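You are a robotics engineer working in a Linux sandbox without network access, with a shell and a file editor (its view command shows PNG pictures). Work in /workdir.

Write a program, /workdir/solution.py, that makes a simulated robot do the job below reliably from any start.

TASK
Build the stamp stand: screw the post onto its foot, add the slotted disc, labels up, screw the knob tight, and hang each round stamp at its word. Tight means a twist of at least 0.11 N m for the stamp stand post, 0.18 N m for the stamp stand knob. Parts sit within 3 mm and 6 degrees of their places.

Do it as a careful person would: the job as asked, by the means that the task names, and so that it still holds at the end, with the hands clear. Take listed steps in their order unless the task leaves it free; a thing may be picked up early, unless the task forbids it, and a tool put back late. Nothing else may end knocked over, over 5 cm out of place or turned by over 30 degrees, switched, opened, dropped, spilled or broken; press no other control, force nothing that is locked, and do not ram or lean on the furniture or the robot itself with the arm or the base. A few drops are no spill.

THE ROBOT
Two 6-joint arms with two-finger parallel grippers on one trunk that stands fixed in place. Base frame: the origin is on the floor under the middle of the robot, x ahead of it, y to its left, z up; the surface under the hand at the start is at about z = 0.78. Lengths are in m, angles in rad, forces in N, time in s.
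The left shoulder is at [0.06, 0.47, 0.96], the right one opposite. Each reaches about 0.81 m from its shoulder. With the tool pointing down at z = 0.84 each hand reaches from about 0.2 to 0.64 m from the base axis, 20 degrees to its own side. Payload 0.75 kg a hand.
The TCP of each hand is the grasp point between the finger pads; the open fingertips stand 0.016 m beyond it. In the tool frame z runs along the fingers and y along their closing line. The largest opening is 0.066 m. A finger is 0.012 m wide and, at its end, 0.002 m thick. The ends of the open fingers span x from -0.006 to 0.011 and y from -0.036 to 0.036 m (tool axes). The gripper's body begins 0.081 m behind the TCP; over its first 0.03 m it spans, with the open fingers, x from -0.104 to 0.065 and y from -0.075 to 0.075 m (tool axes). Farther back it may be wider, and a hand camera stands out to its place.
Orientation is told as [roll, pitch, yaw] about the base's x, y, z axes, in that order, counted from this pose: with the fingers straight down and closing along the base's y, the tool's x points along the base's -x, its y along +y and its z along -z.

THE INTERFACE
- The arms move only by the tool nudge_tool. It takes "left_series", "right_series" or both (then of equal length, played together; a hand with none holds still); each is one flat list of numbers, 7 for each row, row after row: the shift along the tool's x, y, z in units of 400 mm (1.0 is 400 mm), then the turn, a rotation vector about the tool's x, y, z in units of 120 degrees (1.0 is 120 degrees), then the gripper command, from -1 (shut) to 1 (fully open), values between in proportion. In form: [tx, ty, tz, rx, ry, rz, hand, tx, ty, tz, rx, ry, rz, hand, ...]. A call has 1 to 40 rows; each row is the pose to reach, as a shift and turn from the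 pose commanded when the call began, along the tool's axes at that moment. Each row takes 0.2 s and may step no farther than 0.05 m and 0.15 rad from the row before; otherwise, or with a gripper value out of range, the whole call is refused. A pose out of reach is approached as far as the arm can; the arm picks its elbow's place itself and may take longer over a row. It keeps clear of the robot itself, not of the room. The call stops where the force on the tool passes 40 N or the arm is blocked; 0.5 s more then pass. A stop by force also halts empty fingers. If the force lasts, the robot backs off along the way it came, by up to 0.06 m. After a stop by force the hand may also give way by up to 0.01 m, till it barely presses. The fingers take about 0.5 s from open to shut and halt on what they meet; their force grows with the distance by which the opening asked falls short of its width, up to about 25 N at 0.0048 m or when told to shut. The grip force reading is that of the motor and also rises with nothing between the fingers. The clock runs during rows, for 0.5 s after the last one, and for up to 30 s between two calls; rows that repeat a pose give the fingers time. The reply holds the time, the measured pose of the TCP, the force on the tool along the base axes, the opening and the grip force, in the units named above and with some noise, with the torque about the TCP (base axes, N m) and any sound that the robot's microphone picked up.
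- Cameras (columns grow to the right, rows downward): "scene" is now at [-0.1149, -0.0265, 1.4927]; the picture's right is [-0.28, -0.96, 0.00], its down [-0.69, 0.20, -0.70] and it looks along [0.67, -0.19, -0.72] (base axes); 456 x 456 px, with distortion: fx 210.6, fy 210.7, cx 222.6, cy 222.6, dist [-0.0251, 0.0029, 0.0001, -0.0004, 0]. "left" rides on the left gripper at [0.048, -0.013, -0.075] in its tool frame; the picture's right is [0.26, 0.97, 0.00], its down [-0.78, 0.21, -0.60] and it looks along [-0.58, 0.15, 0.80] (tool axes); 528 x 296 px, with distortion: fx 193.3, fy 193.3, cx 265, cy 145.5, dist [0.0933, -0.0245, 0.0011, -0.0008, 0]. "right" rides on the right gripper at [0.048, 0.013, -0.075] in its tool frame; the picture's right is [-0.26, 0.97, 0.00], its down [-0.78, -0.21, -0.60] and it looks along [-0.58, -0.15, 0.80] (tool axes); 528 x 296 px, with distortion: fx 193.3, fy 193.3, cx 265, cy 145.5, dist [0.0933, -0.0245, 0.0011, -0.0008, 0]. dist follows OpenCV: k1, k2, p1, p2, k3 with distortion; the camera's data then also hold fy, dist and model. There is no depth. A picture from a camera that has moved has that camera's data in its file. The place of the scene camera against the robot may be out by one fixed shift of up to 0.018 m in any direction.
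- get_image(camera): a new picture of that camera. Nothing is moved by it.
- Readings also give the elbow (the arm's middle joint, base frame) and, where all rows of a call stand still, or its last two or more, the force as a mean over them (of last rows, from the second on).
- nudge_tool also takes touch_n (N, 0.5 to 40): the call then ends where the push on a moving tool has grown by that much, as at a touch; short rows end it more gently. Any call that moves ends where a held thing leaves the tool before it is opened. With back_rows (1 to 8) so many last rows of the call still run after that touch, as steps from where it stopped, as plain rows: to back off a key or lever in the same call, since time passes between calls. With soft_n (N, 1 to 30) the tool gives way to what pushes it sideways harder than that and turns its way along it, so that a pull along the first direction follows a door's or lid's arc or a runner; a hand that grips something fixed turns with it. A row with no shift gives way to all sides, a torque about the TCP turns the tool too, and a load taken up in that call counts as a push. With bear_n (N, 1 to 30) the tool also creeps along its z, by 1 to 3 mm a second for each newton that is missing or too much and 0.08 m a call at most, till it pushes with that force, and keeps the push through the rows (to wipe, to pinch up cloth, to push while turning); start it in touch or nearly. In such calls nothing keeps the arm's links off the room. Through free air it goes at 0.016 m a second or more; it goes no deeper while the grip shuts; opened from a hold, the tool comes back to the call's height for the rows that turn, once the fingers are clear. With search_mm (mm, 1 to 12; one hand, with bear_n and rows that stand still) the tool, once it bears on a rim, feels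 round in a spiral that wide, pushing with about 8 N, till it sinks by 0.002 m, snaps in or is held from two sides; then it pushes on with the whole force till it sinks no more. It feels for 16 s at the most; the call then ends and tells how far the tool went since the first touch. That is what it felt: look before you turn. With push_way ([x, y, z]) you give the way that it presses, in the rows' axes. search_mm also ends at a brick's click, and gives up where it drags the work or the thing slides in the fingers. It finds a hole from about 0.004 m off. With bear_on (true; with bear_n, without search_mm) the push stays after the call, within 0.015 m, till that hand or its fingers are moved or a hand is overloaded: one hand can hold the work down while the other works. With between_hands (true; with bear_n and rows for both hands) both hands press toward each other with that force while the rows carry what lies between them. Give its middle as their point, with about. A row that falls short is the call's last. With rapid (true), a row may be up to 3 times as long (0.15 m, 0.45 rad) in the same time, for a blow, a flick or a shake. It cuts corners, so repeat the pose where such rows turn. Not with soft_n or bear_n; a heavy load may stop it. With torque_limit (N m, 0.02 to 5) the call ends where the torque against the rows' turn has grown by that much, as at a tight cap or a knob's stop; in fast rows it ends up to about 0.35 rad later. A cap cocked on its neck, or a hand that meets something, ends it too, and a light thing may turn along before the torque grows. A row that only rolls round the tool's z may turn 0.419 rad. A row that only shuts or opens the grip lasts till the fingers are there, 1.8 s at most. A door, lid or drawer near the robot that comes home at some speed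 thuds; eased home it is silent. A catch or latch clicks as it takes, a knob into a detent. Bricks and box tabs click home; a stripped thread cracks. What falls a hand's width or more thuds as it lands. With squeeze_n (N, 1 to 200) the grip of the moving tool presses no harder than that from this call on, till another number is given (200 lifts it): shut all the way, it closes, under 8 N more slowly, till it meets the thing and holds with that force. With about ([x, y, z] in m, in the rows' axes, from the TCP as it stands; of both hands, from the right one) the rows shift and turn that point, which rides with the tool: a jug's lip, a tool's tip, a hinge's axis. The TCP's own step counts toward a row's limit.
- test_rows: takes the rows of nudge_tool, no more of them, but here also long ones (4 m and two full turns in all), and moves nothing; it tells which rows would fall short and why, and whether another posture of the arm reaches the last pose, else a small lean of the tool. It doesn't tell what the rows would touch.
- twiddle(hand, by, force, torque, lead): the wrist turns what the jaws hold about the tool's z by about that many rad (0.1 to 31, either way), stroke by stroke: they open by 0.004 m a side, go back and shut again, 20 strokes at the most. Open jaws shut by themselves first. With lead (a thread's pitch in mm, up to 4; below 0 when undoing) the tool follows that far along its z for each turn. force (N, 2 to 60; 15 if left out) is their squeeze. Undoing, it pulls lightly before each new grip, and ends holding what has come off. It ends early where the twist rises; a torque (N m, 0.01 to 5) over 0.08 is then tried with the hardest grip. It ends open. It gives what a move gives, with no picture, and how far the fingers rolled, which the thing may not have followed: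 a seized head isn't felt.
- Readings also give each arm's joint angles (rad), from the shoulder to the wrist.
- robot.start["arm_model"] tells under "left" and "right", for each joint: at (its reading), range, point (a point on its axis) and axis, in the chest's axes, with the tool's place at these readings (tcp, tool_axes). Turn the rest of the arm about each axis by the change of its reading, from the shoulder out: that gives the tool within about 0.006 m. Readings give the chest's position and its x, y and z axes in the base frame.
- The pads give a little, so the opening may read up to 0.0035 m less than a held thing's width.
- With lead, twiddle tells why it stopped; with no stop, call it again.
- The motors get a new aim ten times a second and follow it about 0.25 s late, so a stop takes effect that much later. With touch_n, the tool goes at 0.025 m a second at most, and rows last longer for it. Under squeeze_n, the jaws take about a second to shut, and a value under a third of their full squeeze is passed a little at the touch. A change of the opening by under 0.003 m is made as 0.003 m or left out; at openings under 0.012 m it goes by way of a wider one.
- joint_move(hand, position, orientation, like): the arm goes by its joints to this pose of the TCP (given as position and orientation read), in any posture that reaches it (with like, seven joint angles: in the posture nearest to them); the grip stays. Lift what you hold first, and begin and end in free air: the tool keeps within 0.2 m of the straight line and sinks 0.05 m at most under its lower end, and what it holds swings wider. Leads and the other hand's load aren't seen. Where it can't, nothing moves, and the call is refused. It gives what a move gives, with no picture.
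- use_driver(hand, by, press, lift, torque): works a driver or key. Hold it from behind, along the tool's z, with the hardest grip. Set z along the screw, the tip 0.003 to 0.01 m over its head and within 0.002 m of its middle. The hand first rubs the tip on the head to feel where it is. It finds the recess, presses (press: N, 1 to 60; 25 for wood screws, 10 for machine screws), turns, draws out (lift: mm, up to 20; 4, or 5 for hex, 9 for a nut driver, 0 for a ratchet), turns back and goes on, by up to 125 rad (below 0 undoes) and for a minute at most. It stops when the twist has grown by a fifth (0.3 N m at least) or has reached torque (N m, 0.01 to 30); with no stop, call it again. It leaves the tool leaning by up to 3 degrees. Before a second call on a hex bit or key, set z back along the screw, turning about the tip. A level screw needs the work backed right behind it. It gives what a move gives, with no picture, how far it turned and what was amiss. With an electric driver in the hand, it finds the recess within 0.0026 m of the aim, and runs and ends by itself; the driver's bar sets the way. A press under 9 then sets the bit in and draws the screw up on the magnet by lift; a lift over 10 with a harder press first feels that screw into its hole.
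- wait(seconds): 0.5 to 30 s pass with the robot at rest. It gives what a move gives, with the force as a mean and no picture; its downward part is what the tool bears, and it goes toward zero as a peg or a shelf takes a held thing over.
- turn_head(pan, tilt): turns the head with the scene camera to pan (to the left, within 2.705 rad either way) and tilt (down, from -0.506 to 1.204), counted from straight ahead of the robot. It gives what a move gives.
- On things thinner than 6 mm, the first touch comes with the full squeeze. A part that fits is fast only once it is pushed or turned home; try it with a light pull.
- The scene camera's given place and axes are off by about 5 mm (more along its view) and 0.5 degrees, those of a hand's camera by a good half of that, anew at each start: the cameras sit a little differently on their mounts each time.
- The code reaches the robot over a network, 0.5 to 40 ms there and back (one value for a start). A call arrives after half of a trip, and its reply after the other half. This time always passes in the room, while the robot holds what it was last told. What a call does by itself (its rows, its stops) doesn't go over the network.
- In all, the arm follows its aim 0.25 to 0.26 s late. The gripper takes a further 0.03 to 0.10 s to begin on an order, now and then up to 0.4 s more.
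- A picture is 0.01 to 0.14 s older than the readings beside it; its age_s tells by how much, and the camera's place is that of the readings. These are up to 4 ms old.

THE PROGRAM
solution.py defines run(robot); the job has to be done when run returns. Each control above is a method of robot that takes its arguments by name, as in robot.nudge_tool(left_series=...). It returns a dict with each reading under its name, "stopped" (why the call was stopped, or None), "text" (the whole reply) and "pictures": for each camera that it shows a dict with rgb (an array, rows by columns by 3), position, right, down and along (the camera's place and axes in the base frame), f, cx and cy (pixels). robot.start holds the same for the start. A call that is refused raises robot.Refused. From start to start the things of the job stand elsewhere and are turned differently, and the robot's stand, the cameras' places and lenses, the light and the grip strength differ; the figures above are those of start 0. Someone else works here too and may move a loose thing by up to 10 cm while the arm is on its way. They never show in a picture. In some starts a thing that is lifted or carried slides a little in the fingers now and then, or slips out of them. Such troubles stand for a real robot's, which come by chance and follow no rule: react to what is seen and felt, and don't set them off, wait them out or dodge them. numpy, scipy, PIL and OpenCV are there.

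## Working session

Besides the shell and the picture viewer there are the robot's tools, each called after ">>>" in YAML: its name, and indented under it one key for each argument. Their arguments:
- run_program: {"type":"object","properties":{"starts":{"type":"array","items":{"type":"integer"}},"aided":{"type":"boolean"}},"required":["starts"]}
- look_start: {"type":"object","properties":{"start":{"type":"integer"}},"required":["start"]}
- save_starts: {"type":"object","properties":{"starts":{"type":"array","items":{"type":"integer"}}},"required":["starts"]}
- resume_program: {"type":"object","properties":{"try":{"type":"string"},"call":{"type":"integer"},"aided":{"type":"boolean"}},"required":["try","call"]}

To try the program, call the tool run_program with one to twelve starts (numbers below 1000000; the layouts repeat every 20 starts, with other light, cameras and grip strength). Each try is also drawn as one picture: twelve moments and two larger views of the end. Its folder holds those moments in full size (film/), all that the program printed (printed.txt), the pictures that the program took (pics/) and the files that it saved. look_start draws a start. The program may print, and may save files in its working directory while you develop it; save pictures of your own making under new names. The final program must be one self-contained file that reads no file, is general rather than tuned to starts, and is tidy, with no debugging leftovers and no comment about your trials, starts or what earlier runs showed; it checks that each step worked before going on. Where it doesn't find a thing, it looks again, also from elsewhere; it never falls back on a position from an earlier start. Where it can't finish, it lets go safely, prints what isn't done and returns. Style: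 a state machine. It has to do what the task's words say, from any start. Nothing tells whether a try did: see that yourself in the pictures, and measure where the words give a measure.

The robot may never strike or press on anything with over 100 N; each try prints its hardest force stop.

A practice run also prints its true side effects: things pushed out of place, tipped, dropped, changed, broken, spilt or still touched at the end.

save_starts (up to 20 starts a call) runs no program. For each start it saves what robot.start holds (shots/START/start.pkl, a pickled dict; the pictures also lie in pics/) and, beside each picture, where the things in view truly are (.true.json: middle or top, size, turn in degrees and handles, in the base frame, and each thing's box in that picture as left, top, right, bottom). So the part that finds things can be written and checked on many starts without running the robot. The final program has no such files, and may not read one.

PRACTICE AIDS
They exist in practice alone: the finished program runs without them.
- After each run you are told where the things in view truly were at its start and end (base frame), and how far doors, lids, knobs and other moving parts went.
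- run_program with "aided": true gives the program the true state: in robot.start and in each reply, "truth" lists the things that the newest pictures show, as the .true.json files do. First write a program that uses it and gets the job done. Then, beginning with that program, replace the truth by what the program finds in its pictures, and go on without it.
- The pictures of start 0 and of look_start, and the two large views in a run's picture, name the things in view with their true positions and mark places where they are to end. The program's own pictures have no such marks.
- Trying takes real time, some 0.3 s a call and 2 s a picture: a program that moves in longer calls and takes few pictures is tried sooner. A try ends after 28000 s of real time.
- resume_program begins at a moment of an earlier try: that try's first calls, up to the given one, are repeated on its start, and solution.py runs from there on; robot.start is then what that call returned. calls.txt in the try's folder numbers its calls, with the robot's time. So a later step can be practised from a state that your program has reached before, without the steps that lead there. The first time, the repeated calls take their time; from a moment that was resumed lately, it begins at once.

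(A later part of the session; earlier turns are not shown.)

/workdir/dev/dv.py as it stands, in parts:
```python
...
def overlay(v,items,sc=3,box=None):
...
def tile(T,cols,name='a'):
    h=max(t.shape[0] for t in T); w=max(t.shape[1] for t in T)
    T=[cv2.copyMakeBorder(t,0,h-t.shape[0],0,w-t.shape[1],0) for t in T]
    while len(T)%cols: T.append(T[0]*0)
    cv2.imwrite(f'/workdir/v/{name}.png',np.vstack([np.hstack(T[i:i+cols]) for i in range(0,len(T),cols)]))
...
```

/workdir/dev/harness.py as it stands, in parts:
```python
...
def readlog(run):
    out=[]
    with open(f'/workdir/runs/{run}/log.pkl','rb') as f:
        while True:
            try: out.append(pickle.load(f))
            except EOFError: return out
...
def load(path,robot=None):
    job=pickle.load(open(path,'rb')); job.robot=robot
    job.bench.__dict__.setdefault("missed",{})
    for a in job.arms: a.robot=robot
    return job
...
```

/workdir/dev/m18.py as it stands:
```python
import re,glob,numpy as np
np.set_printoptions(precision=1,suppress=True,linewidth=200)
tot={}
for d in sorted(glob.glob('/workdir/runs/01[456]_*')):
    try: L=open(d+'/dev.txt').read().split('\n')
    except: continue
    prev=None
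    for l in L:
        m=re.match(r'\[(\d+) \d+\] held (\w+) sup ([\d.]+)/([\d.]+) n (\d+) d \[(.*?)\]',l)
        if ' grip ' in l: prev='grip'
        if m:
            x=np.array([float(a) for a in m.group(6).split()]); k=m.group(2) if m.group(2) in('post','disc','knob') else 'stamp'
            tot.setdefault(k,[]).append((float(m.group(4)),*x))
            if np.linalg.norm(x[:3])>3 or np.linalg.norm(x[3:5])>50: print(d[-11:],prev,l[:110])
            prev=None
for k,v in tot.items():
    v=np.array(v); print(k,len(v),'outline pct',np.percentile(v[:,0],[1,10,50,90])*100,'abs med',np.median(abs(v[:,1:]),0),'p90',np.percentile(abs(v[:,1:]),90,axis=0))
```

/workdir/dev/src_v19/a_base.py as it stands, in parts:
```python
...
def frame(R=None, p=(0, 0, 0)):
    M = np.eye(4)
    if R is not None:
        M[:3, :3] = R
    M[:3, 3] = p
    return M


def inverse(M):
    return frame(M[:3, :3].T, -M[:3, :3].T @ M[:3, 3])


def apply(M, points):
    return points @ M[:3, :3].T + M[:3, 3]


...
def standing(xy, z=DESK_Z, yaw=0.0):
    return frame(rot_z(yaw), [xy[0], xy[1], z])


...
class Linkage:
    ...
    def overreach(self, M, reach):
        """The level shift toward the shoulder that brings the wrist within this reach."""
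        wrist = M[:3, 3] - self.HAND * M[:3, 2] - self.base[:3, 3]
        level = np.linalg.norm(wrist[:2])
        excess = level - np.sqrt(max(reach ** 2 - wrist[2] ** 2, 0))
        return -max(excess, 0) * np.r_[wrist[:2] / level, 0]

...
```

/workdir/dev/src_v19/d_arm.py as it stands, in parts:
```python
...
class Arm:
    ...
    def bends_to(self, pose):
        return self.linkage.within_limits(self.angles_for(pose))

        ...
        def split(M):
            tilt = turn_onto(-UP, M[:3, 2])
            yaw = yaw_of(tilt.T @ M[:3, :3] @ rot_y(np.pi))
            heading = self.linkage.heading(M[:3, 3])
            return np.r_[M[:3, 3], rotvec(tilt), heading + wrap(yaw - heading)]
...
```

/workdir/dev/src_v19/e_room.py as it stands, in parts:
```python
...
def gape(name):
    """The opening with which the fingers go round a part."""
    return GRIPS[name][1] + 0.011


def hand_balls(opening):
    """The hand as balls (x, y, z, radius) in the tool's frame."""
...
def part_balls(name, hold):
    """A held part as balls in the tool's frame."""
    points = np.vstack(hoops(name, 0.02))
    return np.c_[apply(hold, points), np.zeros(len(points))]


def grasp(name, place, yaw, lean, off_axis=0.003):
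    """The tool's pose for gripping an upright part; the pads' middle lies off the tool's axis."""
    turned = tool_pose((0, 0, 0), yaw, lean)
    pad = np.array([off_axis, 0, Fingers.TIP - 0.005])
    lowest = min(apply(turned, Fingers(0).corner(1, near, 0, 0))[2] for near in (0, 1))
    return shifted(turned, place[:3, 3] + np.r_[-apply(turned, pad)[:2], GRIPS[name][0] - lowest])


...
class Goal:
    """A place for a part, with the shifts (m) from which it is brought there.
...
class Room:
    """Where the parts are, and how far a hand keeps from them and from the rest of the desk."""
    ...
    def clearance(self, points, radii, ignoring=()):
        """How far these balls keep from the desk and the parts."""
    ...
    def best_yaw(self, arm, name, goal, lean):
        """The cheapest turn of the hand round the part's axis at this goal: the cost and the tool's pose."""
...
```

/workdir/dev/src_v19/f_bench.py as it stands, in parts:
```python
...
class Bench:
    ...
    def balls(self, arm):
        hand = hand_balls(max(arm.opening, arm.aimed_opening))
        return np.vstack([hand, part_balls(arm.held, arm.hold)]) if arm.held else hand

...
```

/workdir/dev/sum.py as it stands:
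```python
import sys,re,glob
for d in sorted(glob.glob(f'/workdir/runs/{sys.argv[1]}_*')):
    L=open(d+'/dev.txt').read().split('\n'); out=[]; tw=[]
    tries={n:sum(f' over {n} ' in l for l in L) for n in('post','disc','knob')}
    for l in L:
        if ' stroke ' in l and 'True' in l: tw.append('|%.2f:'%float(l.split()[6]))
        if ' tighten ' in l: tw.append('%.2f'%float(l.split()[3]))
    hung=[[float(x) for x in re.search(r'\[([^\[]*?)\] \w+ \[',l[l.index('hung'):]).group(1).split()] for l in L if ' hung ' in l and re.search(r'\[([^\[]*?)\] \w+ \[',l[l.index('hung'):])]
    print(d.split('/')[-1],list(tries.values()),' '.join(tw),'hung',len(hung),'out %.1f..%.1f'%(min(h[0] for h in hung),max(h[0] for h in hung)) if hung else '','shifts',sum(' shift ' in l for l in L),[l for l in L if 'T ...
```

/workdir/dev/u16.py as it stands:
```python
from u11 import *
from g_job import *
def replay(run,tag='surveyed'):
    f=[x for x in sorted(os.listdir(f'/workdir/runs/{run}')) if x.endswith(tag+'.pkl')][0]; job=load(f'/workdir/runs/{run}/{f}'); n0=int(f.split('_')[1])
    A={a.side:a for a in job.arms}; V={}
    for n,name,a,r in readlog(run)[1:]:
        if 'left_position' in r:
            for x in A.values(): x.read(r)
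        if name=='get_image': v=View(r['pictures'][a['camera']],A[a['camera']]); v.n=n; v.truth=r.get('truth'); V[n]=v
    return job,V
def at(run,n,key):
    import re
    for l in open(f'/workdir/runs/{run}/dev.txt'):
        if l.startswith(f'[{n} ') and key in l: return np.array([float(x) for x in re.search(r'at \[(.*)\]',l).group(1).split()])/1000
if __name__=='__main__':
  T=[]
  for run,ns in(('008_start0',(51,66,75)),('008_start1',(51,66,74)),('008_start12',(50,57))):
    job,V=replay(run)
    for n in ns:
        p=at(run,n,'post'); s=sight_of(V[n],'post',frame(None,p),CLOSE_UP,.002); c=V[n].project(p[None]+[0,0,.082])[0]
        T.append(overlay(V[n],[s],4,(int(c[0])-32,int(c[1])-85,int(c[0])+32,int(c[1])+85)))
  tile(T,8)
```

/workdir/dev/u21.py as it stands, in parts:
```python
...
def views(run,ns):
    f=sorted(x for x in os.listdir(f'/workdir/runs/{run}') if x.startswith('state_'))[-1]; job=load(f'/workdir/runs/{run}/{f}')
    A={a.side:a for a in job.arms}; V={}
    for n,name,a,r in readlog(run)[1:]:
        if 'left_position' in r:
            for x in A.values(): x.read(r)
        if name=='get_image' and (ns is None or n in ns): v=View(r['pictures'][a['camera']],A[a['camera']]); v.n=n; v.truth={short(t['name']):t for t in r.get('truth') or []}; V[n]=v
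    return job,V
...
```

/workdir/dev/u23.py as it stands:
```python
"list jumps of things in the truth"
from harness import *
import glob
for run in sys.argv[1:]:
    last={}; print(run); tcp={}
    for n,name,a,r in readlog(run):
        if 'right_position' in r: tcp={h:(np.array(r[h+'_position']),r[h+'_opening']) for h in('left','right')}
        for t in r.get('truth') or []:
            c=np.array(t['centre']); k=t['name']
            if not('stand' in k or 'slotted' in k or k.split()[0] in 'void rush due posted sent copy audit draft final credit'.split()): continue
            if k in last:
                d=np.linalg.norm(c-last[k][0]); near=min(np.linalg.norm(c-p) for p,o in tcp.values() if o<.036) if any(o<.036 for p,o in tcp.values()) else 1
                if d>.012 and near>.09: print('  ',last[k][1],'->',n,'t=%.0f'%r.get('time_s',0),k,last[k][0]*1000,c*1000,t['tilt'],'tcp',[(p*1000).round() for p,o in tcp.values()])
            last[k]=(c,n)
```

```bash
cd /workdir; for s in 103 106 107 110; do echo "#### $s"; grep -B7 -A9 -m1 "TROUBLE" runs/019_start$s/dev.txt | cut -c1-210; done; python3 dev/u23.py 019_start10{0,1,2,3,5,6,7,8,9} 019_start110 | cut -c1-200
```

```text
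#### 103
[150 245] locate post sup 0.89/0.93 n 77 d [-0.2  0.  -0.4 -2.6 -0.2  0. ] at [ 360.9 -152.7  802.1]
[150 245] locate foot sup 0.98/1.00 n 58 d [-0.1  0.3  0.5 -3.1  3.8 -0.1] at [ 360.7 -152.5  779.8]
[150 245] gap -0.1332 post [363, -153, 860] y-121 t0; foot [363, -153, 797] y-111 t0; disc [362, -456, 790] y-32 t0
[150 245] == PLACE_DISC
[152 249] locate post sup 0.83/0.84 n 76 d [ 0.   0.1 -0.3 -3.9  0.4 -0. ] at [ 360.7 -152.4  801.8]
[152 249] take disc 0 0
[154 254] locate disc sup 0.19/0.24 n 128 d [ 0.4  0.8  0.9  1.9 -6.6 -9.1] at [ 359.8 -454.3  780.9]
[154 254] TROUBLE the disc is not where it was
[154 254] == RECOVER
[158 260] == SEARCH
[166 279] stand by knob 0 False knob [414, 213, 789] y122 t0
[166 279] stand by disc 0 False disc [359, -539, 790] y-32 t0
[166 279] stand by foot 0.76764846 [ 0.36 -0.15  0.78] foot [363, -153, 797] y-111 t0
[166 279] == SEARCH
[175 306] on stand disc 0 disc [359, -539, 790] y-32 t0
[175 306] refind disc 0.8695138 [[ 0.    0.    1.  ]
 [ 0.36 -0.54  0.78]] disc [359, -539, 790] y-32 t0
#### 106
[46 73] find knob 0.89 6
[46 73] == PLACE_POST
[46 73] take post 2.738 42
[46 73] shift post left [0.34 0.02] 0
[49 112] locate post sup 0.47/0.51 n 77 d [ 0.3 -0.4 -0.9  5.3  3.1  0. ] at [441.3 131.2 779.1]
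[51 114] locate post sup 0.61/0.64 n 77 d [ 0.  -0.1  0.7 -1.4 -0.6  0.1] at [441.3 131.1 779.7]
[53 117] grip post [ 0.14  0.02  0.71  1.5  -0.13  0.54] post [444, 130, 838] y-127 t0
[56 122] TROUBLE the left arm stopped: stopped in row 5 (left hand): the held thing left the tool; the commanded pose is now the measured one
[56 122] == RECOVER
[60 126] == SEARCH
[70 149] stand by knob 0 False knob [342, 198, 789] y-111 t0
[70 149] stand by disc 0 False disc [397, -429, 790] y172 t0
[70 149] stand by foot 0.9249939 [ 0.32 -0.16  0.78] foot [324, -165, 797] y-92 t0
[70 149] == SEARCH
[79 177] on stand post 0 post [363, 155, 790] y103 t90
[79 177] refind post 0.54466105 [[ 0.02 -1.    0.  ]
 [ 0.2  -0.02  0.79]] post [363, 155, 790] y103 t90
#### 107
[338 534] take copy 1.551 22
[340 539] locate copy sup 0.88/0.92 n 87 d [ 2.   0.4  0.1 -2.2 -3.9  0. ] at [ 517.8 -303.5  780.1]
[342 541] locate copy sup 0.81/0.90 n 89 d [ 0.3  0.3 -1.2 -0.9  2.2  0. ] at [ 518.1 -303.2  779. ]
[343 543] grip copy [-0.23  0.14 -0.66 -2.22 -4.52 -2.18] copy [514, -307, 814] y15 t0
[347 550] held copy sup 0.87/0.91 n 72 d [ -0.3  -0.7  -0.2 -11.9   2.1   0. ] at [ 498.6 -103.   943.7]
[347 550] locate disc sup 0.96/0.96 n 94 d [-1.5 -0.7 -0.1 -3.7  2.  -3.5] at [ 453.1 -172.   886.4]
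[349 552] held copy sup 0.29/0.30 n 72 d [ -0.1  -0.7  -0.1   6.  -19.2  -0.2] at [515.3 -91.9 857.2]
[349 552] TROUBLE the copy stamp does not lie in the fingers as it was gripped
[349 552] == RECOVER
[356 563] held copy sup 0.32/0.37 n 72 d [ -0.1  -1.2   0.5  -8.3 -23.5  -0. ] at [ 504.2 -309.8  818.5]
[361 570] locate copy sup 0.35/0.37 n 87 d [-5.6  0.2 -0.8 -6.8  0.9  0. ] at [ 512.8 -305.   779.2]
[361 570] TROUBLE the copy stamp is not where it was
[361 570] == RECOVER
[365 576] == SEARCH
[373 595] stand by knob 0.84390867 [ 0.45 -0.17  0.91] knob [451, -173, 916] y41 t0
[373 595] == SEARCH
[382 620] on stand copy 0 copy [530, -302, 792] y132 t93
#### 110
[46 74] find post 0.7 5
[46 74] find knob 0.86 8
[46 74] == PLACE_POST
[46 74] take post 1.774 32
[48 106] locate post sup 0.82/0.82 n 77 d [ 1.8  0.8  1.3 -9.6 -0.8 -0.1] at [456.5  86.8 781.3]
[50 108] locate post sup 0.74/0.74 n 72 d [ 0.5  1.1 -0.1 -9.9  9.7 -0. ] at [457.   87.9 781.1]
[50 108] grip post [ 0.26  0.78 -0.13 -0.06  0.94 -0.47] post [457, 88, 838] y-72 t0
[53 116] TROUBLE the post has left the fingers
[53 116] == RECOVER
[59 124] == SEARCH
[67 143] stand by knob 0 False knob [321, 93, 789] y-108 t0
[67 143] stand by disc 0 False disc [348, -519, 790] y48 t0
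[67 143] stand by foot 0.6706914 [ 0.36 -0.24  0.78] foot [358, -236, 797] y121 t0
[67 143] == SEARCH
[76 168] on stand post 0.42141804 post [369, -207, 859] y-82 t34
[76 168] refind post 0.43836823 [[ 0.02  1.    0.01]
 [ 0.2  -0.29  0.79]] post [369, -207, 859] y-82 t34
019_start100
019_start101
019_start102
019_start103
   152 -> 153 t=254 slotted disc [ 362. -456.  790.] [ 360. -515.  790.] 0 tcp [array([ 270.,  361., 1052.]), array([ 366., -456.,  848.])]
   154 -> 155 t=255 slotted disc [ 359. -516.  790.] [ 359. -539.  790.] 0 tcp [array([ 270.,  361., 1052.]), array([ 366., -456.,  849.])]
019_start105
019_start106
   55 -> 56 t=122 due stamp [376.  81. 814.] [366.   8. 792.] 93 tcp [array([443., 126., 996.]), array([ 279., -481., 1050.])]
   55 -> 56 t=122 stamp stand post [442. 132. 844.] [367. 139. 790.] 90 tcp [array([443., 126., 996.]), array([ 279., -481., 1050.])]
   56 -> 57 t=123 stamp stand post [367. 139. 790.] [363. 155. 790.] 90 tcp [array([443., 126., 995.]), array([ 279., -481., 1050.])]
019_start107
   347 -> 348 t=552 draft stamp [ 412. -120.  876.] [ 401. -130.  876.] 0 tcp [array([ 270.,  359., 1052.]), array([514., -96., 929.])]
019_start108
019_start109
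019_start110
```

```bash
cd /workdir; sed -i 's/01\[456\]_/019_/' dev/m18.py; python3 dev/m18.py; python3 dev/sum.py 019 | cut -c1-260
```

```text
19_start101 None [69 133] held post sup 0.81/0.84 n 63 d [  0.7  -0.3  -4.6  -8.6 -38.8  -0.6] at [ 400.2 -196.5  800.5]
19_start101 grip [337 506] held sent sup 0.94/0.98 n 42 d [  1.7  -1.3   1.8 -35.2 -42.9  -1. ] at [ 343.4 -292.8  945.7]
19_start106 grip [223 451] held disc sup 0.90/0.99 n 99 d [   0.4   -0.1   -3.8    0.1   -4.4 -139.5] at [ 324.6 -163.   922.3]
19_start107 grip [57 123] held post sup 0.55/0.57 n 59 d [  2.    1.  -10.8   6.4  13.6   0. ] at [364.8   1.7 807.7]
19_start107 grip [481 802] held credit sup 0.82/0.91 n 47 d [  3.6  -0.8   1.4 -23.9 -69.2  -0.1] at [ 364.5 -224.9  947.1]
19_start107 grip [538 901] held due sup 0.80/0.85 n 53 d [  0.5   0.4  -4.3   3.1 -12.5   0.1] at [ 531.8 -240.1  939.9]
19_start108 grip [349 555] held void sup 0.87/0.90 n 64 d [  0.8   0.   -2.9  -1.8 -19.5  -0.5] at [ 378.  -277.1  941.9]
19_start108 grip [412 652] held posted sup 0.78/0.85 n 44 d [  3.   -1.8   1.4 -35.6 -61.   -1. ] at [ 419.6 -112.3  945.9]
post 31 outline pct [60.3 73.  82.  89. ] abs med [0.5 0.1 0.2 1.7 8.8 0.1] p90 [ 1.5  0.4  0.7  6.4 22.7  0.1]
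disc 29 outline pct [ 94.  96.  99. 100.] abs med [0.1 0.  0.1 1.1 2.5 1.4] p90 [  0.4   0.2   0.6   3.7   5.3 140.4]
knob 35 outline pct [71.3 80.  91.  99.6] abs med [0.2 0.1 0.2 1.9 8.8 0. ] p90 [ 0.4  0.2  0.5  4.7 17.9  0.3]
stamp 183 outline pct [60. 80. 90. 99.] abs med [0.2 0.2 0.2 4.3 4.5 0. ] p90 [ 0.7  0.9  0.6 15.1 12.5  0.1]
019_start100 [1, 1, 1] |-0.23: 0.25 |-0.19: 0.24 0.27 hung 10 out -1.6..0.2 shifts 1 []
019_start101 [1, 1, 1] |-0.13: 0.05 0.12 0.13 0.14 0.12 0.10 0.11 0.18 0.18 |-0.09: 0.11 0.16 0.22 0.30 hung 10 out -1.8..-0.1 shifts 1 []
019_start102 [1, 1, 1] |-0.17: 0.22 0.22 |-0.13: 0.18 0.21 0.24 0.32 hung 10 out -1.8..0.6 shifts 2 []
019_start103 [1, 1, 2] |-0.14: 0.09 0.15 0.17 0.24 |-0.12: 0.17 0.18 0.24 0.22 0.30 hung 10 out -1.5..0.2 shifts 1 ['[154 254] TROUBLE the disc is not where it was']
019_start105 [1, 1, 1] |-0.15: 0.15 0.23 |-0.17: 0.28 0.28 hung 10 out -1.4..0.6 shifts 3 []
019_start106 [1, 1, 1] |-0.20: 0.12 0.18 0.12 0.11 0.16 0.16 0.22 |-0.13: 0.26 0.23 0.27 0.32 hung 9 out -1.7..1.1 shifts 4 ['[56 122] TROUBLE the left arm stopped: stopped in row 5 (left hand): the held thing left the tool; the commanded pose is now the measu
019_start107 [1, 1, 1] |-0.15: 0.15 0.13 0.17 0.18 0.18 |-0.15: 0.20 0.19 0.21 0.05 0.12 0.10 0.23 0.36 hung 9 out -1.8..-0.4 shifts 2 ['[349 552] TROUBLE the copy stamp does not lie in the fingers as it was gripped', '[361 570] TROUBLE the copy stamp is not w
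019_start108 [1, 2, 1] |-0.17: 0.11 0.13 0.14 0.20 0.22 |-0.22: 0.17 0.22 0.38 hung 10 out -1.7..-0.5 shifts 1 []
019_start109 [1, 1, 1] |-0.27: 0.08 0.14 0.21 0.19 |-0.07: 0.12 0.43 hung 10 out -1.4..-0.1 shifts 0 []
019_start110 [0, 0, 0]  hung 0  shifts 0 ['[53 116] TROUBLE the post has left the fingers', '[94 240] TROUBLE there is no way to take the post']
```

```bash
cd /workdir/dev; cat > m25.py <<'E'
from harness import *
run,a,b=sys.argv[1],int(sys.argv[2]),int(sys.argv[3]); key=sys.argv[4]
for n,name,k,r in readlog(run):
    if a<=n<=b:
        side='left' if 'left_series' in k or k.get('hand')=='left' or k.get('camera')=='left' else 'right'
        t=[(x['centre'],x['tilt']) for x in r.get('truth') or [] if key in x['name']]
        print(n,name,side,len(k.get(side+'_series',[]))//7,r.get('time_s'),r.get(side+'_position'),r.get(side+'_opening'),r.get(side+'_finger_force'),r.get(side+'_ft_force'),r.get('stopped'),t,[l for l in r['text'].split('\n') if 'sound' in l.lower() or 'thud' in l])
E
python3 m25.py 019_start106 53 58 post;  python3 m25.py 019_start110 50 57 post; python3 m25.py 019_start107 53 58 post
```

```text
53 nudge_tool left 3 116.8 [0.4446, 0.1254, 0.8615] 0.031 0.1 [6.5, -4.8, 0.3] None [([0.243, -0.274, 0.814], 0), ([0.444, 0.13, 0.838], 0)] []
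54 nudge_tool left 1 117.7 [0.4437, 0.1267, 0.8616] 0.019 25.4 [-3.4, 4.2, -0.6] None [([0.243, -0.274, 0.814], 0), ([0.443, 0.131, 0.838], 0)] []
55 nudge_tool left 9 120.1 [0.4434, 0.1263, 0.9004] 0.0065 26.2 [0.4, 0.2, -2.0] None [([0.243, -0.274, 0.814], 0), ([0.442, 0.132, 0.844], 1)] []
56 nudge_tool left 17 121.8 [0.4434, 0.1263, 0.9958] 0.0 20.5 [5.4, -4.8, 4.4] stopped in row 5 (left hand): the held thing left the tool; the commanded pose is now the measured one [([0.243, -0.274, 0.814], 0), ([0.367, 0.139, 0.79], 90)] []
57 wait right 0 123.3 [0.2787, -0.4808, 1.0499] 0.066 0.1 [-1.0, -0.2, -1.1] None [([0.243, -0.274, 0.814], 0), ([0.363, 0.155, 0.79], 90)] []
58 nudge_tool left 1 124.0 [0.4431, 0.1265, 0.9952] 0.0 20.4 [4.8, -5.0, 2.7] None [([0.243, -0.274, 0.814], 0), ([0.363, 0.155, 0.79], 90)] []
50 get_image right 0 None None None None None None [([0.271, -0.353, 0.814], 0), ([0.457, 0.088, 0.838], 0)] []
51 nudge_tool right 1 109.2 [0.4588, 0.0813, 0.8623] 0.0189 30.3 [1.1, 1.4, -0.8] None [([0.271, -0.353, 0.814], 0), ([0.456, 0.088, 0.838], 1)] []
52 nudge_tool right 9 111.5 [0.4456, 0.063, 0.8901] 0.0063 31.1 [1.5, 3.1, -1.2] None [([0.271, -0.353, 0.814], 0), ([0.445, 0.072, 0.84], 0)] []
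53 nudge_tool right 21 116.2 [0.3598, -0.239, 0.9204] 0.0063 31.4 [-1.4, -2.2, 9.6] None [([0.271, -0.353, 0.814], 0), ([0.361, -0.232, 0.872], 3)] []
54 wait right 0 117.7 [0.3598, -0.239, 0.9204] 0.0063 30.3 [-1.0, -1.9, 8.6] None [([0.271, -0.353, 0.814], 0), ([0.361, -0.232, 0.872], 3)] []
55 wait right 0 119.3 [0.3599, -0.239, 0.9204] 0.0063 30.8 [-0.6, -2.4, 9.0] None [([0.271, -0.353, 0.814], 0), ([0.361, -0.232, 0.872], 3)] []
56 nudge_tool right 1 120.0 [0.3599, -0.2389, 0.9204] 0.0063 31.2 [-2.1, -2.2, 9.4] None [([0.271, -0.353, 0.814], 0), ([0.361, -0.232, 0.872], 3)] []
57 nudge_tool right 1 120.7 [0.3576, -0.2404, 0.9148] 0.0183 0.1 [0.1, 0.6, 3.3] None [([0.271, -0.353, 0.814], 0), ([0.369, -0.207, 0.859], 33)] []
53 nudge_tool left 3 116.4 [0.46, 0.1276, 0.8575] 0.031 0.0 [4.4, -4.5, 0.2] None [([0.446, -0.405, 0.814], 0), ([0.458, 0.13, 0.838], 0)] []
54 nudge_tool left 1 117.3 [0.4596, 0.1279, 0.8576] 0.019 30.5 [-0.7, 0.2, 0.6] None [([0.446, -0.405, 0.814], 0), ([0.458, 0.131, 0.838], 1)] []
55 nudge_tool left 9 119.7 [0.459, 0.128, 0.8953] 0.019 31.1 [0.8, -2.3, -3.2] None [([0.446, -0.405, 0.814], 0), ([0.457, 0.131, 0.876], 1)] []
56 nudge_tool left 16 123.4 [0.3615, -0.0026, 0.8958] 0.019 30.9 [5.0, -7.9, -0.1] None [([0.446, -0.405, 0.814], 0), ([0.361, 0.001, 0.877], 1)] []
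57 get_image left 0 None None None None None None [([0.446, -0.405, 0.814], 0), ([0.361, 0.001, 0.877], 1)] []
58 nudge_tool left 6 125.5 [0.3589, 0.0017, 0.8705] 0.019 30.9 [2.5, -4.0, -1.4] None [([0.446, -0.405, 0.814], 0), ([0.358, 0.006, 0.851], 1)] []
```

```bash
cd /workdir/dev; cat > m26.py <<'E'
from u21 import *
T=[]
for a in sys.argv[1:]:
    run,r=a.split(':'); job,V=views(run,[int(x) for x in r.split(',')] if ',' in r else range(*map(int,r.split('-'))))
    for v in V.values(): im=overlay(v,[],1); cv2.putText(im,f'{run[-3:]} {v.n}',(5,15),0,.5,(255,255,255)); T.append(im)
tile(T,3)
E
rm -f ../v/a.png; python3 m26.py 019_start110:60-72 019_start106:71-80
```

```text
(no output)
```

View /workdir/v/a.png

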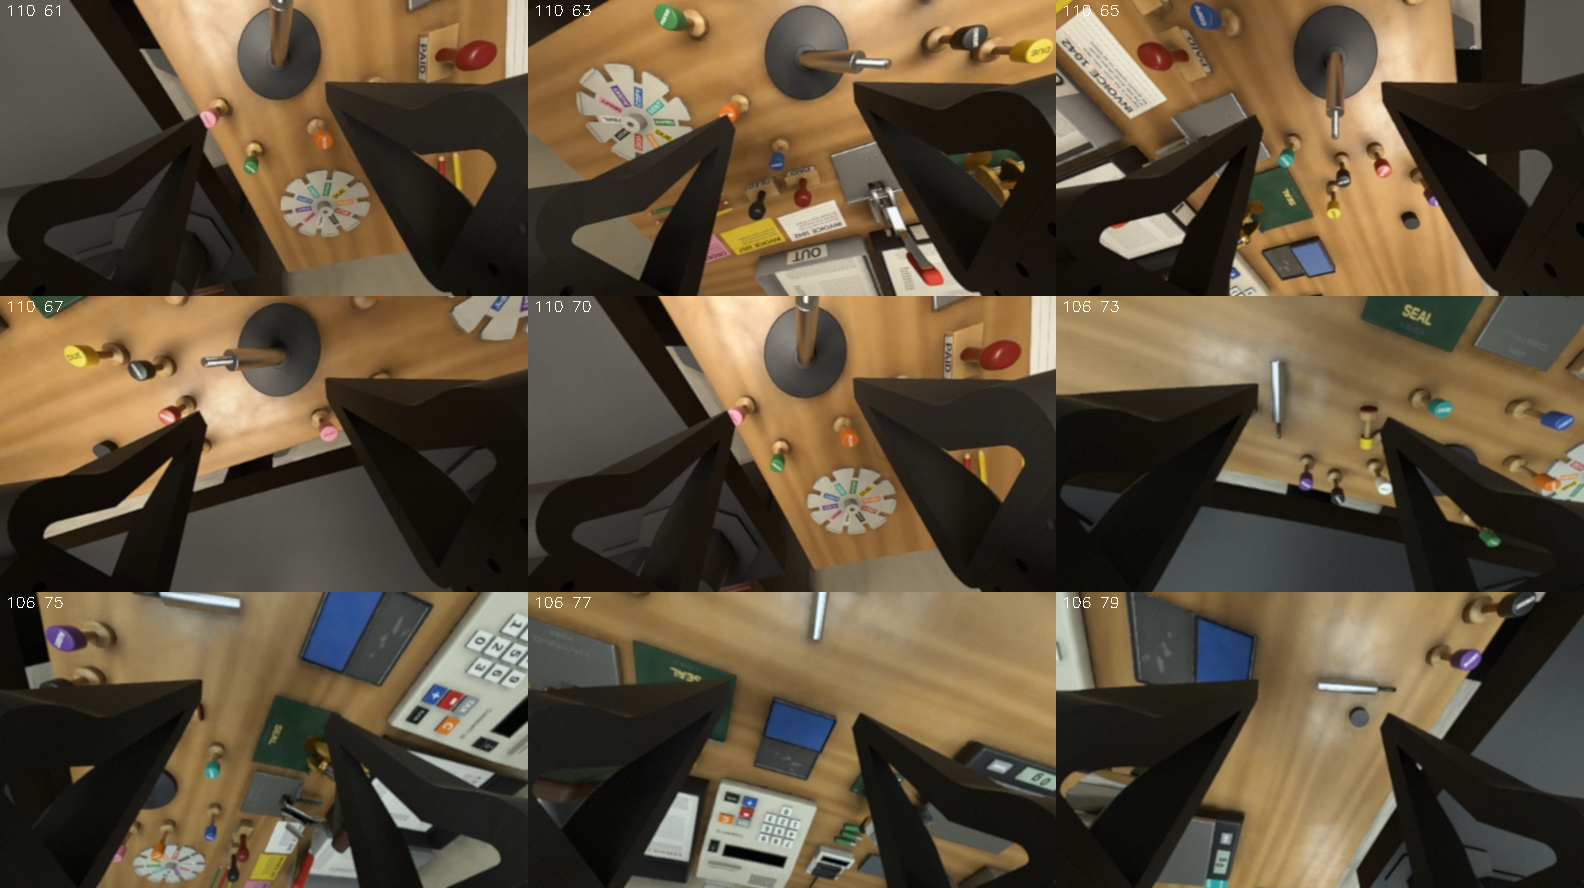

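```bash
cd /workdir/dev; cat > m27.py <<'E'
from u21 import *
import glob
for run,name in(('019_start106','due'),('019_start107','copy'),('018_start68','post'),('018_start77','post'),('018_start79','post'),('018_start64','post')):
    f=[x for x in sorted(glob.glob(f'/workdir/runs/{run}/state_*')) if 'HANG' in x or 'PLACE' in x][-1]; job=load(f); here=job.places[name]; room=job.room
    print(run,f[-20:],here[:3,3],here[:3,2],'back',room.back)
    for arm in job.arms:
        row=[]
        for lean in np.radians([42,52,62,72,80,90,-42,-52,-62,-72,-80]):
            pose=here@grasp(name,frame(),np.pi*(lean<0),lean); balls=np.vstack([hand_balls(gape(name)),part_balls(name,inverse(pose)@here)])
            gap=room.clearance(apply(pose,balls[:,:3]),balls[:,3],(name,))
            row.append('%d:%s%s%.0f/%.1f'%(np.degrees(lean),'' if arm.bends_to(pose) else 'B','R' if arm.linkage.overreach(pose,arm.EASY_REACH).any() else '',gap*1000,room.best_yaw(arm,name,Goal(here),lean)[0]))
        print('  ',arm.side,*row)
        print('     stand at (.33,0):',*['%d:%.1f'%(l,Room.best_yaw(type('R',(Room,),{})() if 0 else (lambda r:(setattr(r,'places',{}),r)[1])(copy.deepcopy(room)),arm,name,Goal(standing((.33,0))),np.radians(l))[0]) for l in(42,52,62,68,72,80,-42,-52,-62)])
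print(readlog('019_start110')[0][3]['arm_model']['right'])
E
python3 m27.py
```

```text
019_start106 _0710_HANG_STAMP.pkl [0.4  0.02 0.79] [-0.95 -0.31 -0.05] back 0.482635189065372
   left 42:-21/inf 52:-10/inf 62:-12/inf 72:-9/inf 80:-9/inf 90:-6/inf -42:-10/inf -52:-10/inf -62:-8/inf -72:-8/inf -80:-9/inf
     stand at (.33,0): 42:0.0 52:0.0 62:0.0 68:0.0 72:0.0 80:inf -42:0.2 -52:0.2 -62:inf
   right 42:-21/inf 52:-10/inf 62:-12/inf 72:-9/inf 80:-9/inf 90:-6/inf -42:-10/inf -52:-10/inf -62:-8/inf -72:-8/inf -80:-9/inf
     stand at (.33,0): 42:0.0 52:0.0 62:0.0 68:0.0 72:0.0 80:inf -42:0.2 -52:0.2 -62:inf
019_start107 _0635_HANG_STAMP.pkl [ 0.5  -0.31  0.8 ] [ 0.94  0.33 -0.05] back 0.5293529780359326
   left 42:BR-20/inf 52:BR5/inf 62:BR12/inf 72:BR7/inf 80:BR-1/inf 90:BR-5/inf -42:BR2/inf -52:BR12/inf -62:BR12/inf -72:BR2/inf -80:BR-4/inf
     stand at (.33,0): 42:0.0 52:0.0 62:0.0 68:0.0 72:0.0 80:inf -42:0.2 -52:0.2 -62:inf
   right 42:BR-20/inf 52:BR5/inf 62:BR12/inf 72:BR7/inf 80:-1/inf 90:-5/inf -42:BR2/inf -52:BR12/inf -62:BR12/inf -72:BR2/inf -80:B-4/inf
     stand at (.33,0): 42:0.0 52:0.0 62:0.0 68:0.0 72:0.0 80:inf -42:0.2 -52:0.2 -62:inf
018_start68 _0299_PLACE_POST.pkl [ 0.49 -0.12  0.79] [-0.25 -0.97 -0.  ] back 0.47645808768369113
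   left 42:BR-16/inf 52:BR-7/inf 62:BR-7/inf 72:BR-7/inf 80:BR-7/inf 90:BR-7/inf -42:BR-7/inf -52:BR-7/inf -62:BR-7/inf -72:BR-7/inf -80:BR-7/inf
     stand at (.33,0): 42:0.0 52:0.0 62:0.0 68:0.0 72:0.0 80:0.1 -42:0.2 -52:0.2 -62:0.2
   right 42:-16/inf 52:-7/inf 62:-7/inf 72:-7/inf 80:-7/inf 90:-7/inf -42:-7/inf -52:-7/inf -62:-7/inf -72:-7/inf -80:-7/inf
     stand at (.33,0): 42:0.0 52:0.0 62:0.0 68:0.0 72:0.0 80:0.1 -42:0.2 -52:0.2 -62:0.2
018_start77 _0441_PLACE_POST.pkl [0.37 0.05 0.79] [ 0.85 -0.52  0.01] back 0.4749838228004486
   left 42:BR-13/inf 52:BR8/inf 62:BR8/inf 72:BR8/inf 80:BR7/inf 90:R-3/inf -42:BR7/inf -52:BR8/inf -62:BR8/inf -72:BR7/inf -80:BR-2/inf
     stand at (.33,0): 42:0.0 52:0.0 62:0.0 68:0.0 72:0.0 80:0.1 -42:0.2 -52:0.2 -62:0.2
   right 42:BR-13/inf 52:BR8/inf 62:BR8/inf 72:BR8/inf 80:BR7/inf 90:BR-3/inf -42:BR7/inf -52:BR8/inf -62:BR8/inf -72:BR7/inf -80:BR-2/inf
     stand at (.33,0): 42:0.0 52:0.0 62:0.0 68:0.0 72:0.0 80:0.1 -42:0.2 -52:0.2 -62:0.2
018_start79 _0262_PLACE_POST.pkl [ 0.4  -0.03  0.79] [-0.93 -0.38 -0.  ] back 0.4818273102321434
   left 42:BR-14/inf 52:BR-4/inf 62:R-3/inf 72:R-2/inf 80:R-2/inf 90:R-2/inf -42:BR-4/inf -52:R-4/inf -62:R-2/inf -72:R-2/inf -80:R-2/inf
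     stand at (.33,0): 42:0.0 52:0.0 62:0.0 68:0.0 72:0.0 80:0.1 -42:0.2 -52:0.2 -62:0.2
   right 42:-14/inf 52:-4/inf 62:-3/inf 72:-2/inf 80:-2/inf 90:-2/inf -42:-4/inf -52:-4/inf -62:-2/inf -72:-2/inf -80:-2/inf
     stand at (.33,0): 42:0.0 52:0.0 62:0.0 68:0.0 72:0.0 80:0.1 -42:0.2 -52:0.2 -62:0.2
018_start64 _0362_PLACE_POST.pkl [0.51 0.03 0.79] [0.82 0.58 0.  ] back 0.5603605594579811
   left 42:BR-13/inf 52:BR-3/inf 62:BR-3/inf 72:BR-3/inf 80:BR-3/inf 90:BR-3/inf -42:BR-3/inf -52:BR-3/inf -62:BR-3/inf -72:BR-3/inf -80:BR-3/inf
     stand at (.33,0): 42:0.0 52:0.0 62:0.0 68:0.0 72:0.0 80:0.1 -42:0.2 -52:0.2 -62:0.2
   right 42:BR-13/inf 52:BR-3/inf 62:BR-3/inf 72:BR-3/inf 80:BR-3/inf 90:BR-3/inf -42:BR-3/inf -52:BR-3/inf -62:BR-3/inf -72:BR-3/inf -80:BR-3/inf
     stand at (.33,0): 42:0.0 52:0.0 62:0.0 68:0.0 72:0.0 80:0.1 -42:0.2 -52:0.2 -62:0.2
{'at': [0.1974, -0.38607, 0.0, 1.94726, 0.00105, 1.58755, 0.1946], 'range': [[-3.05433, 3.05433], [-1.81514, 1.22173], [0.0, 0.0], [0.03491, 3.10669], [-3.05433, 3.05433], [-1.8326, 2.19911], [-3.05433, 3.05433]], 'point': [[0.06, -0.47, -0.0481], [0.06, -0.47, 0.0], [0.06, -0.47, 0.0], [0.0033, -0.4813, 0.3003], [0.1994, -0.4421, 0.3023], [0.2975, -0.4225, 0.3032], [0.2967, -0.4225, 0.1985]], 'axis': [[0.0, 0.0, 1.0], [-0.1961, 0.9806, 0.0], [0.0, 0.0, 0.0], [-0.1961, 0.9806, 0.0], [0.9805, 0.1961, 0.0096], [-0.1961, 0.9806, 0.001], [-0.0072, -0.0004, -1.0]], 'slides': [False, False, False, False, False, False, False], 'tcp': [0.2961, -0.4226, 0.1035], 'tool_axes': [[-1.0, -0.002, 0.0064], [-0.002, 1.0, -0.0004], [-0.0064, -0.0004, -1.0]]}
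```

```bash
cd /workdir; wc -l src/*.py; ls runs | tail -30; ls dev
```

```text
  184 src/a_base.py
  408 src/b_vision.py
  279 src/c_find.py
  240 src/d_arm.py
   21 src/devlog.py
  166 src/e_room.py
  264 src/f_bench.py
  519 src/g_job.py
 2081 total
015_start56
015_start57
016_start14
016_start61
016_start64
016_start68
016_start73
016_start76
016_start77
016_start78
016_start79
017_start14
017_start61
017_start73
017_start78
018_start64
018_start68
018_start76
018_start77
018_start79
019_start100
019_start101
019_start102
019_start103
019_start105
019_start106
019_start107
019_start108
019_start109
019_start110
D.pkl
D2.pkl
S_007_start0.pkl
S_007_start12.pkl
S_007_start14.pkl
S_007_start7.pkl
__pycache__
an1.py
build.py
built.py
cal_005_start4.pkl
cands_1.0.pkl
cands_1.15.pkl
cmp.py
crop.py
discobs.pkl
dv.py
e1.py
e2.py
e3.py
e30.py
e31.py
e32.py
e33.py
e34.py
e35.py
e36.py
ed1.py
fit0.py
fits.py
fits_014_start14.pkl
fits_014_start15.pkl
fits_014_start22.pkl
fits_014_start25.pkl
fits_014_start31.pkl
fits_014_start6.pkl
full.py
harness.py
heads.pkl
held_016_start14.pkl
held_016_start61.pkl
held_016_start64.pkl
held_016_start68.pkl
held_016_start73.pkl
held_016_start76.pkl
held_016_start77.pkl
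held_016_start78.pkl
held_016_start79.pkl
heldfits_016_start14.pkl
heldfits_016_start61.pkl
heldfits_016_start64.pkl
heldfits_016_start68.pkl
heldfits_016_start73.pkl
heldfits_016_start76.pkl
heldfits_016_start77.pkl
heldfits_016_start78.pkl
heldfits_016_start79.pkl
inject.py
kin.py
m1.py
m10.py
m11.py
m12.py
m13.py
m14.py
m15.py
m16.py
m17.py
m18.py
m19.py
m2.py
m20.py
m21.py
m22.py
m23.py
m24.py
m25.py
m26.py
m27.py
m2a.new
m2a.txt
m2b.new
m2b.txt
m3.py
m4.py
m4a.txt
m4b.txt
m5.py
m6.py
m7.py
m8.py
m9.py
mont.py
names.py
re_014_start15.txt
re_014_start22.txt
re_014_start25.txt
re_014_start31.txt
re_014_start6.txt
re_015_start52.txt
replay.py
replay2.py
src_v13
src_v14
src_v15
src_v16
src_v19
sum.py
surv
t1.py
t2.py
t3.py
t4.py
t5.py
t6.py
t7.py
t8.py
t9.py
u1.py
u10.py
u11.py
u12.py
u13.py
u14.py
u15.py
u16.py
u17.py
u18.py
u19.py
u2.py
u20.py
u21.py
u22.py
u23.py
u24.py
u25.py
u26.py
u27.py
u28.py
u29.py
u3.py
u4.py
u5.py
u6.py
u7.py
u8.py
u9.py
vis0.py
```

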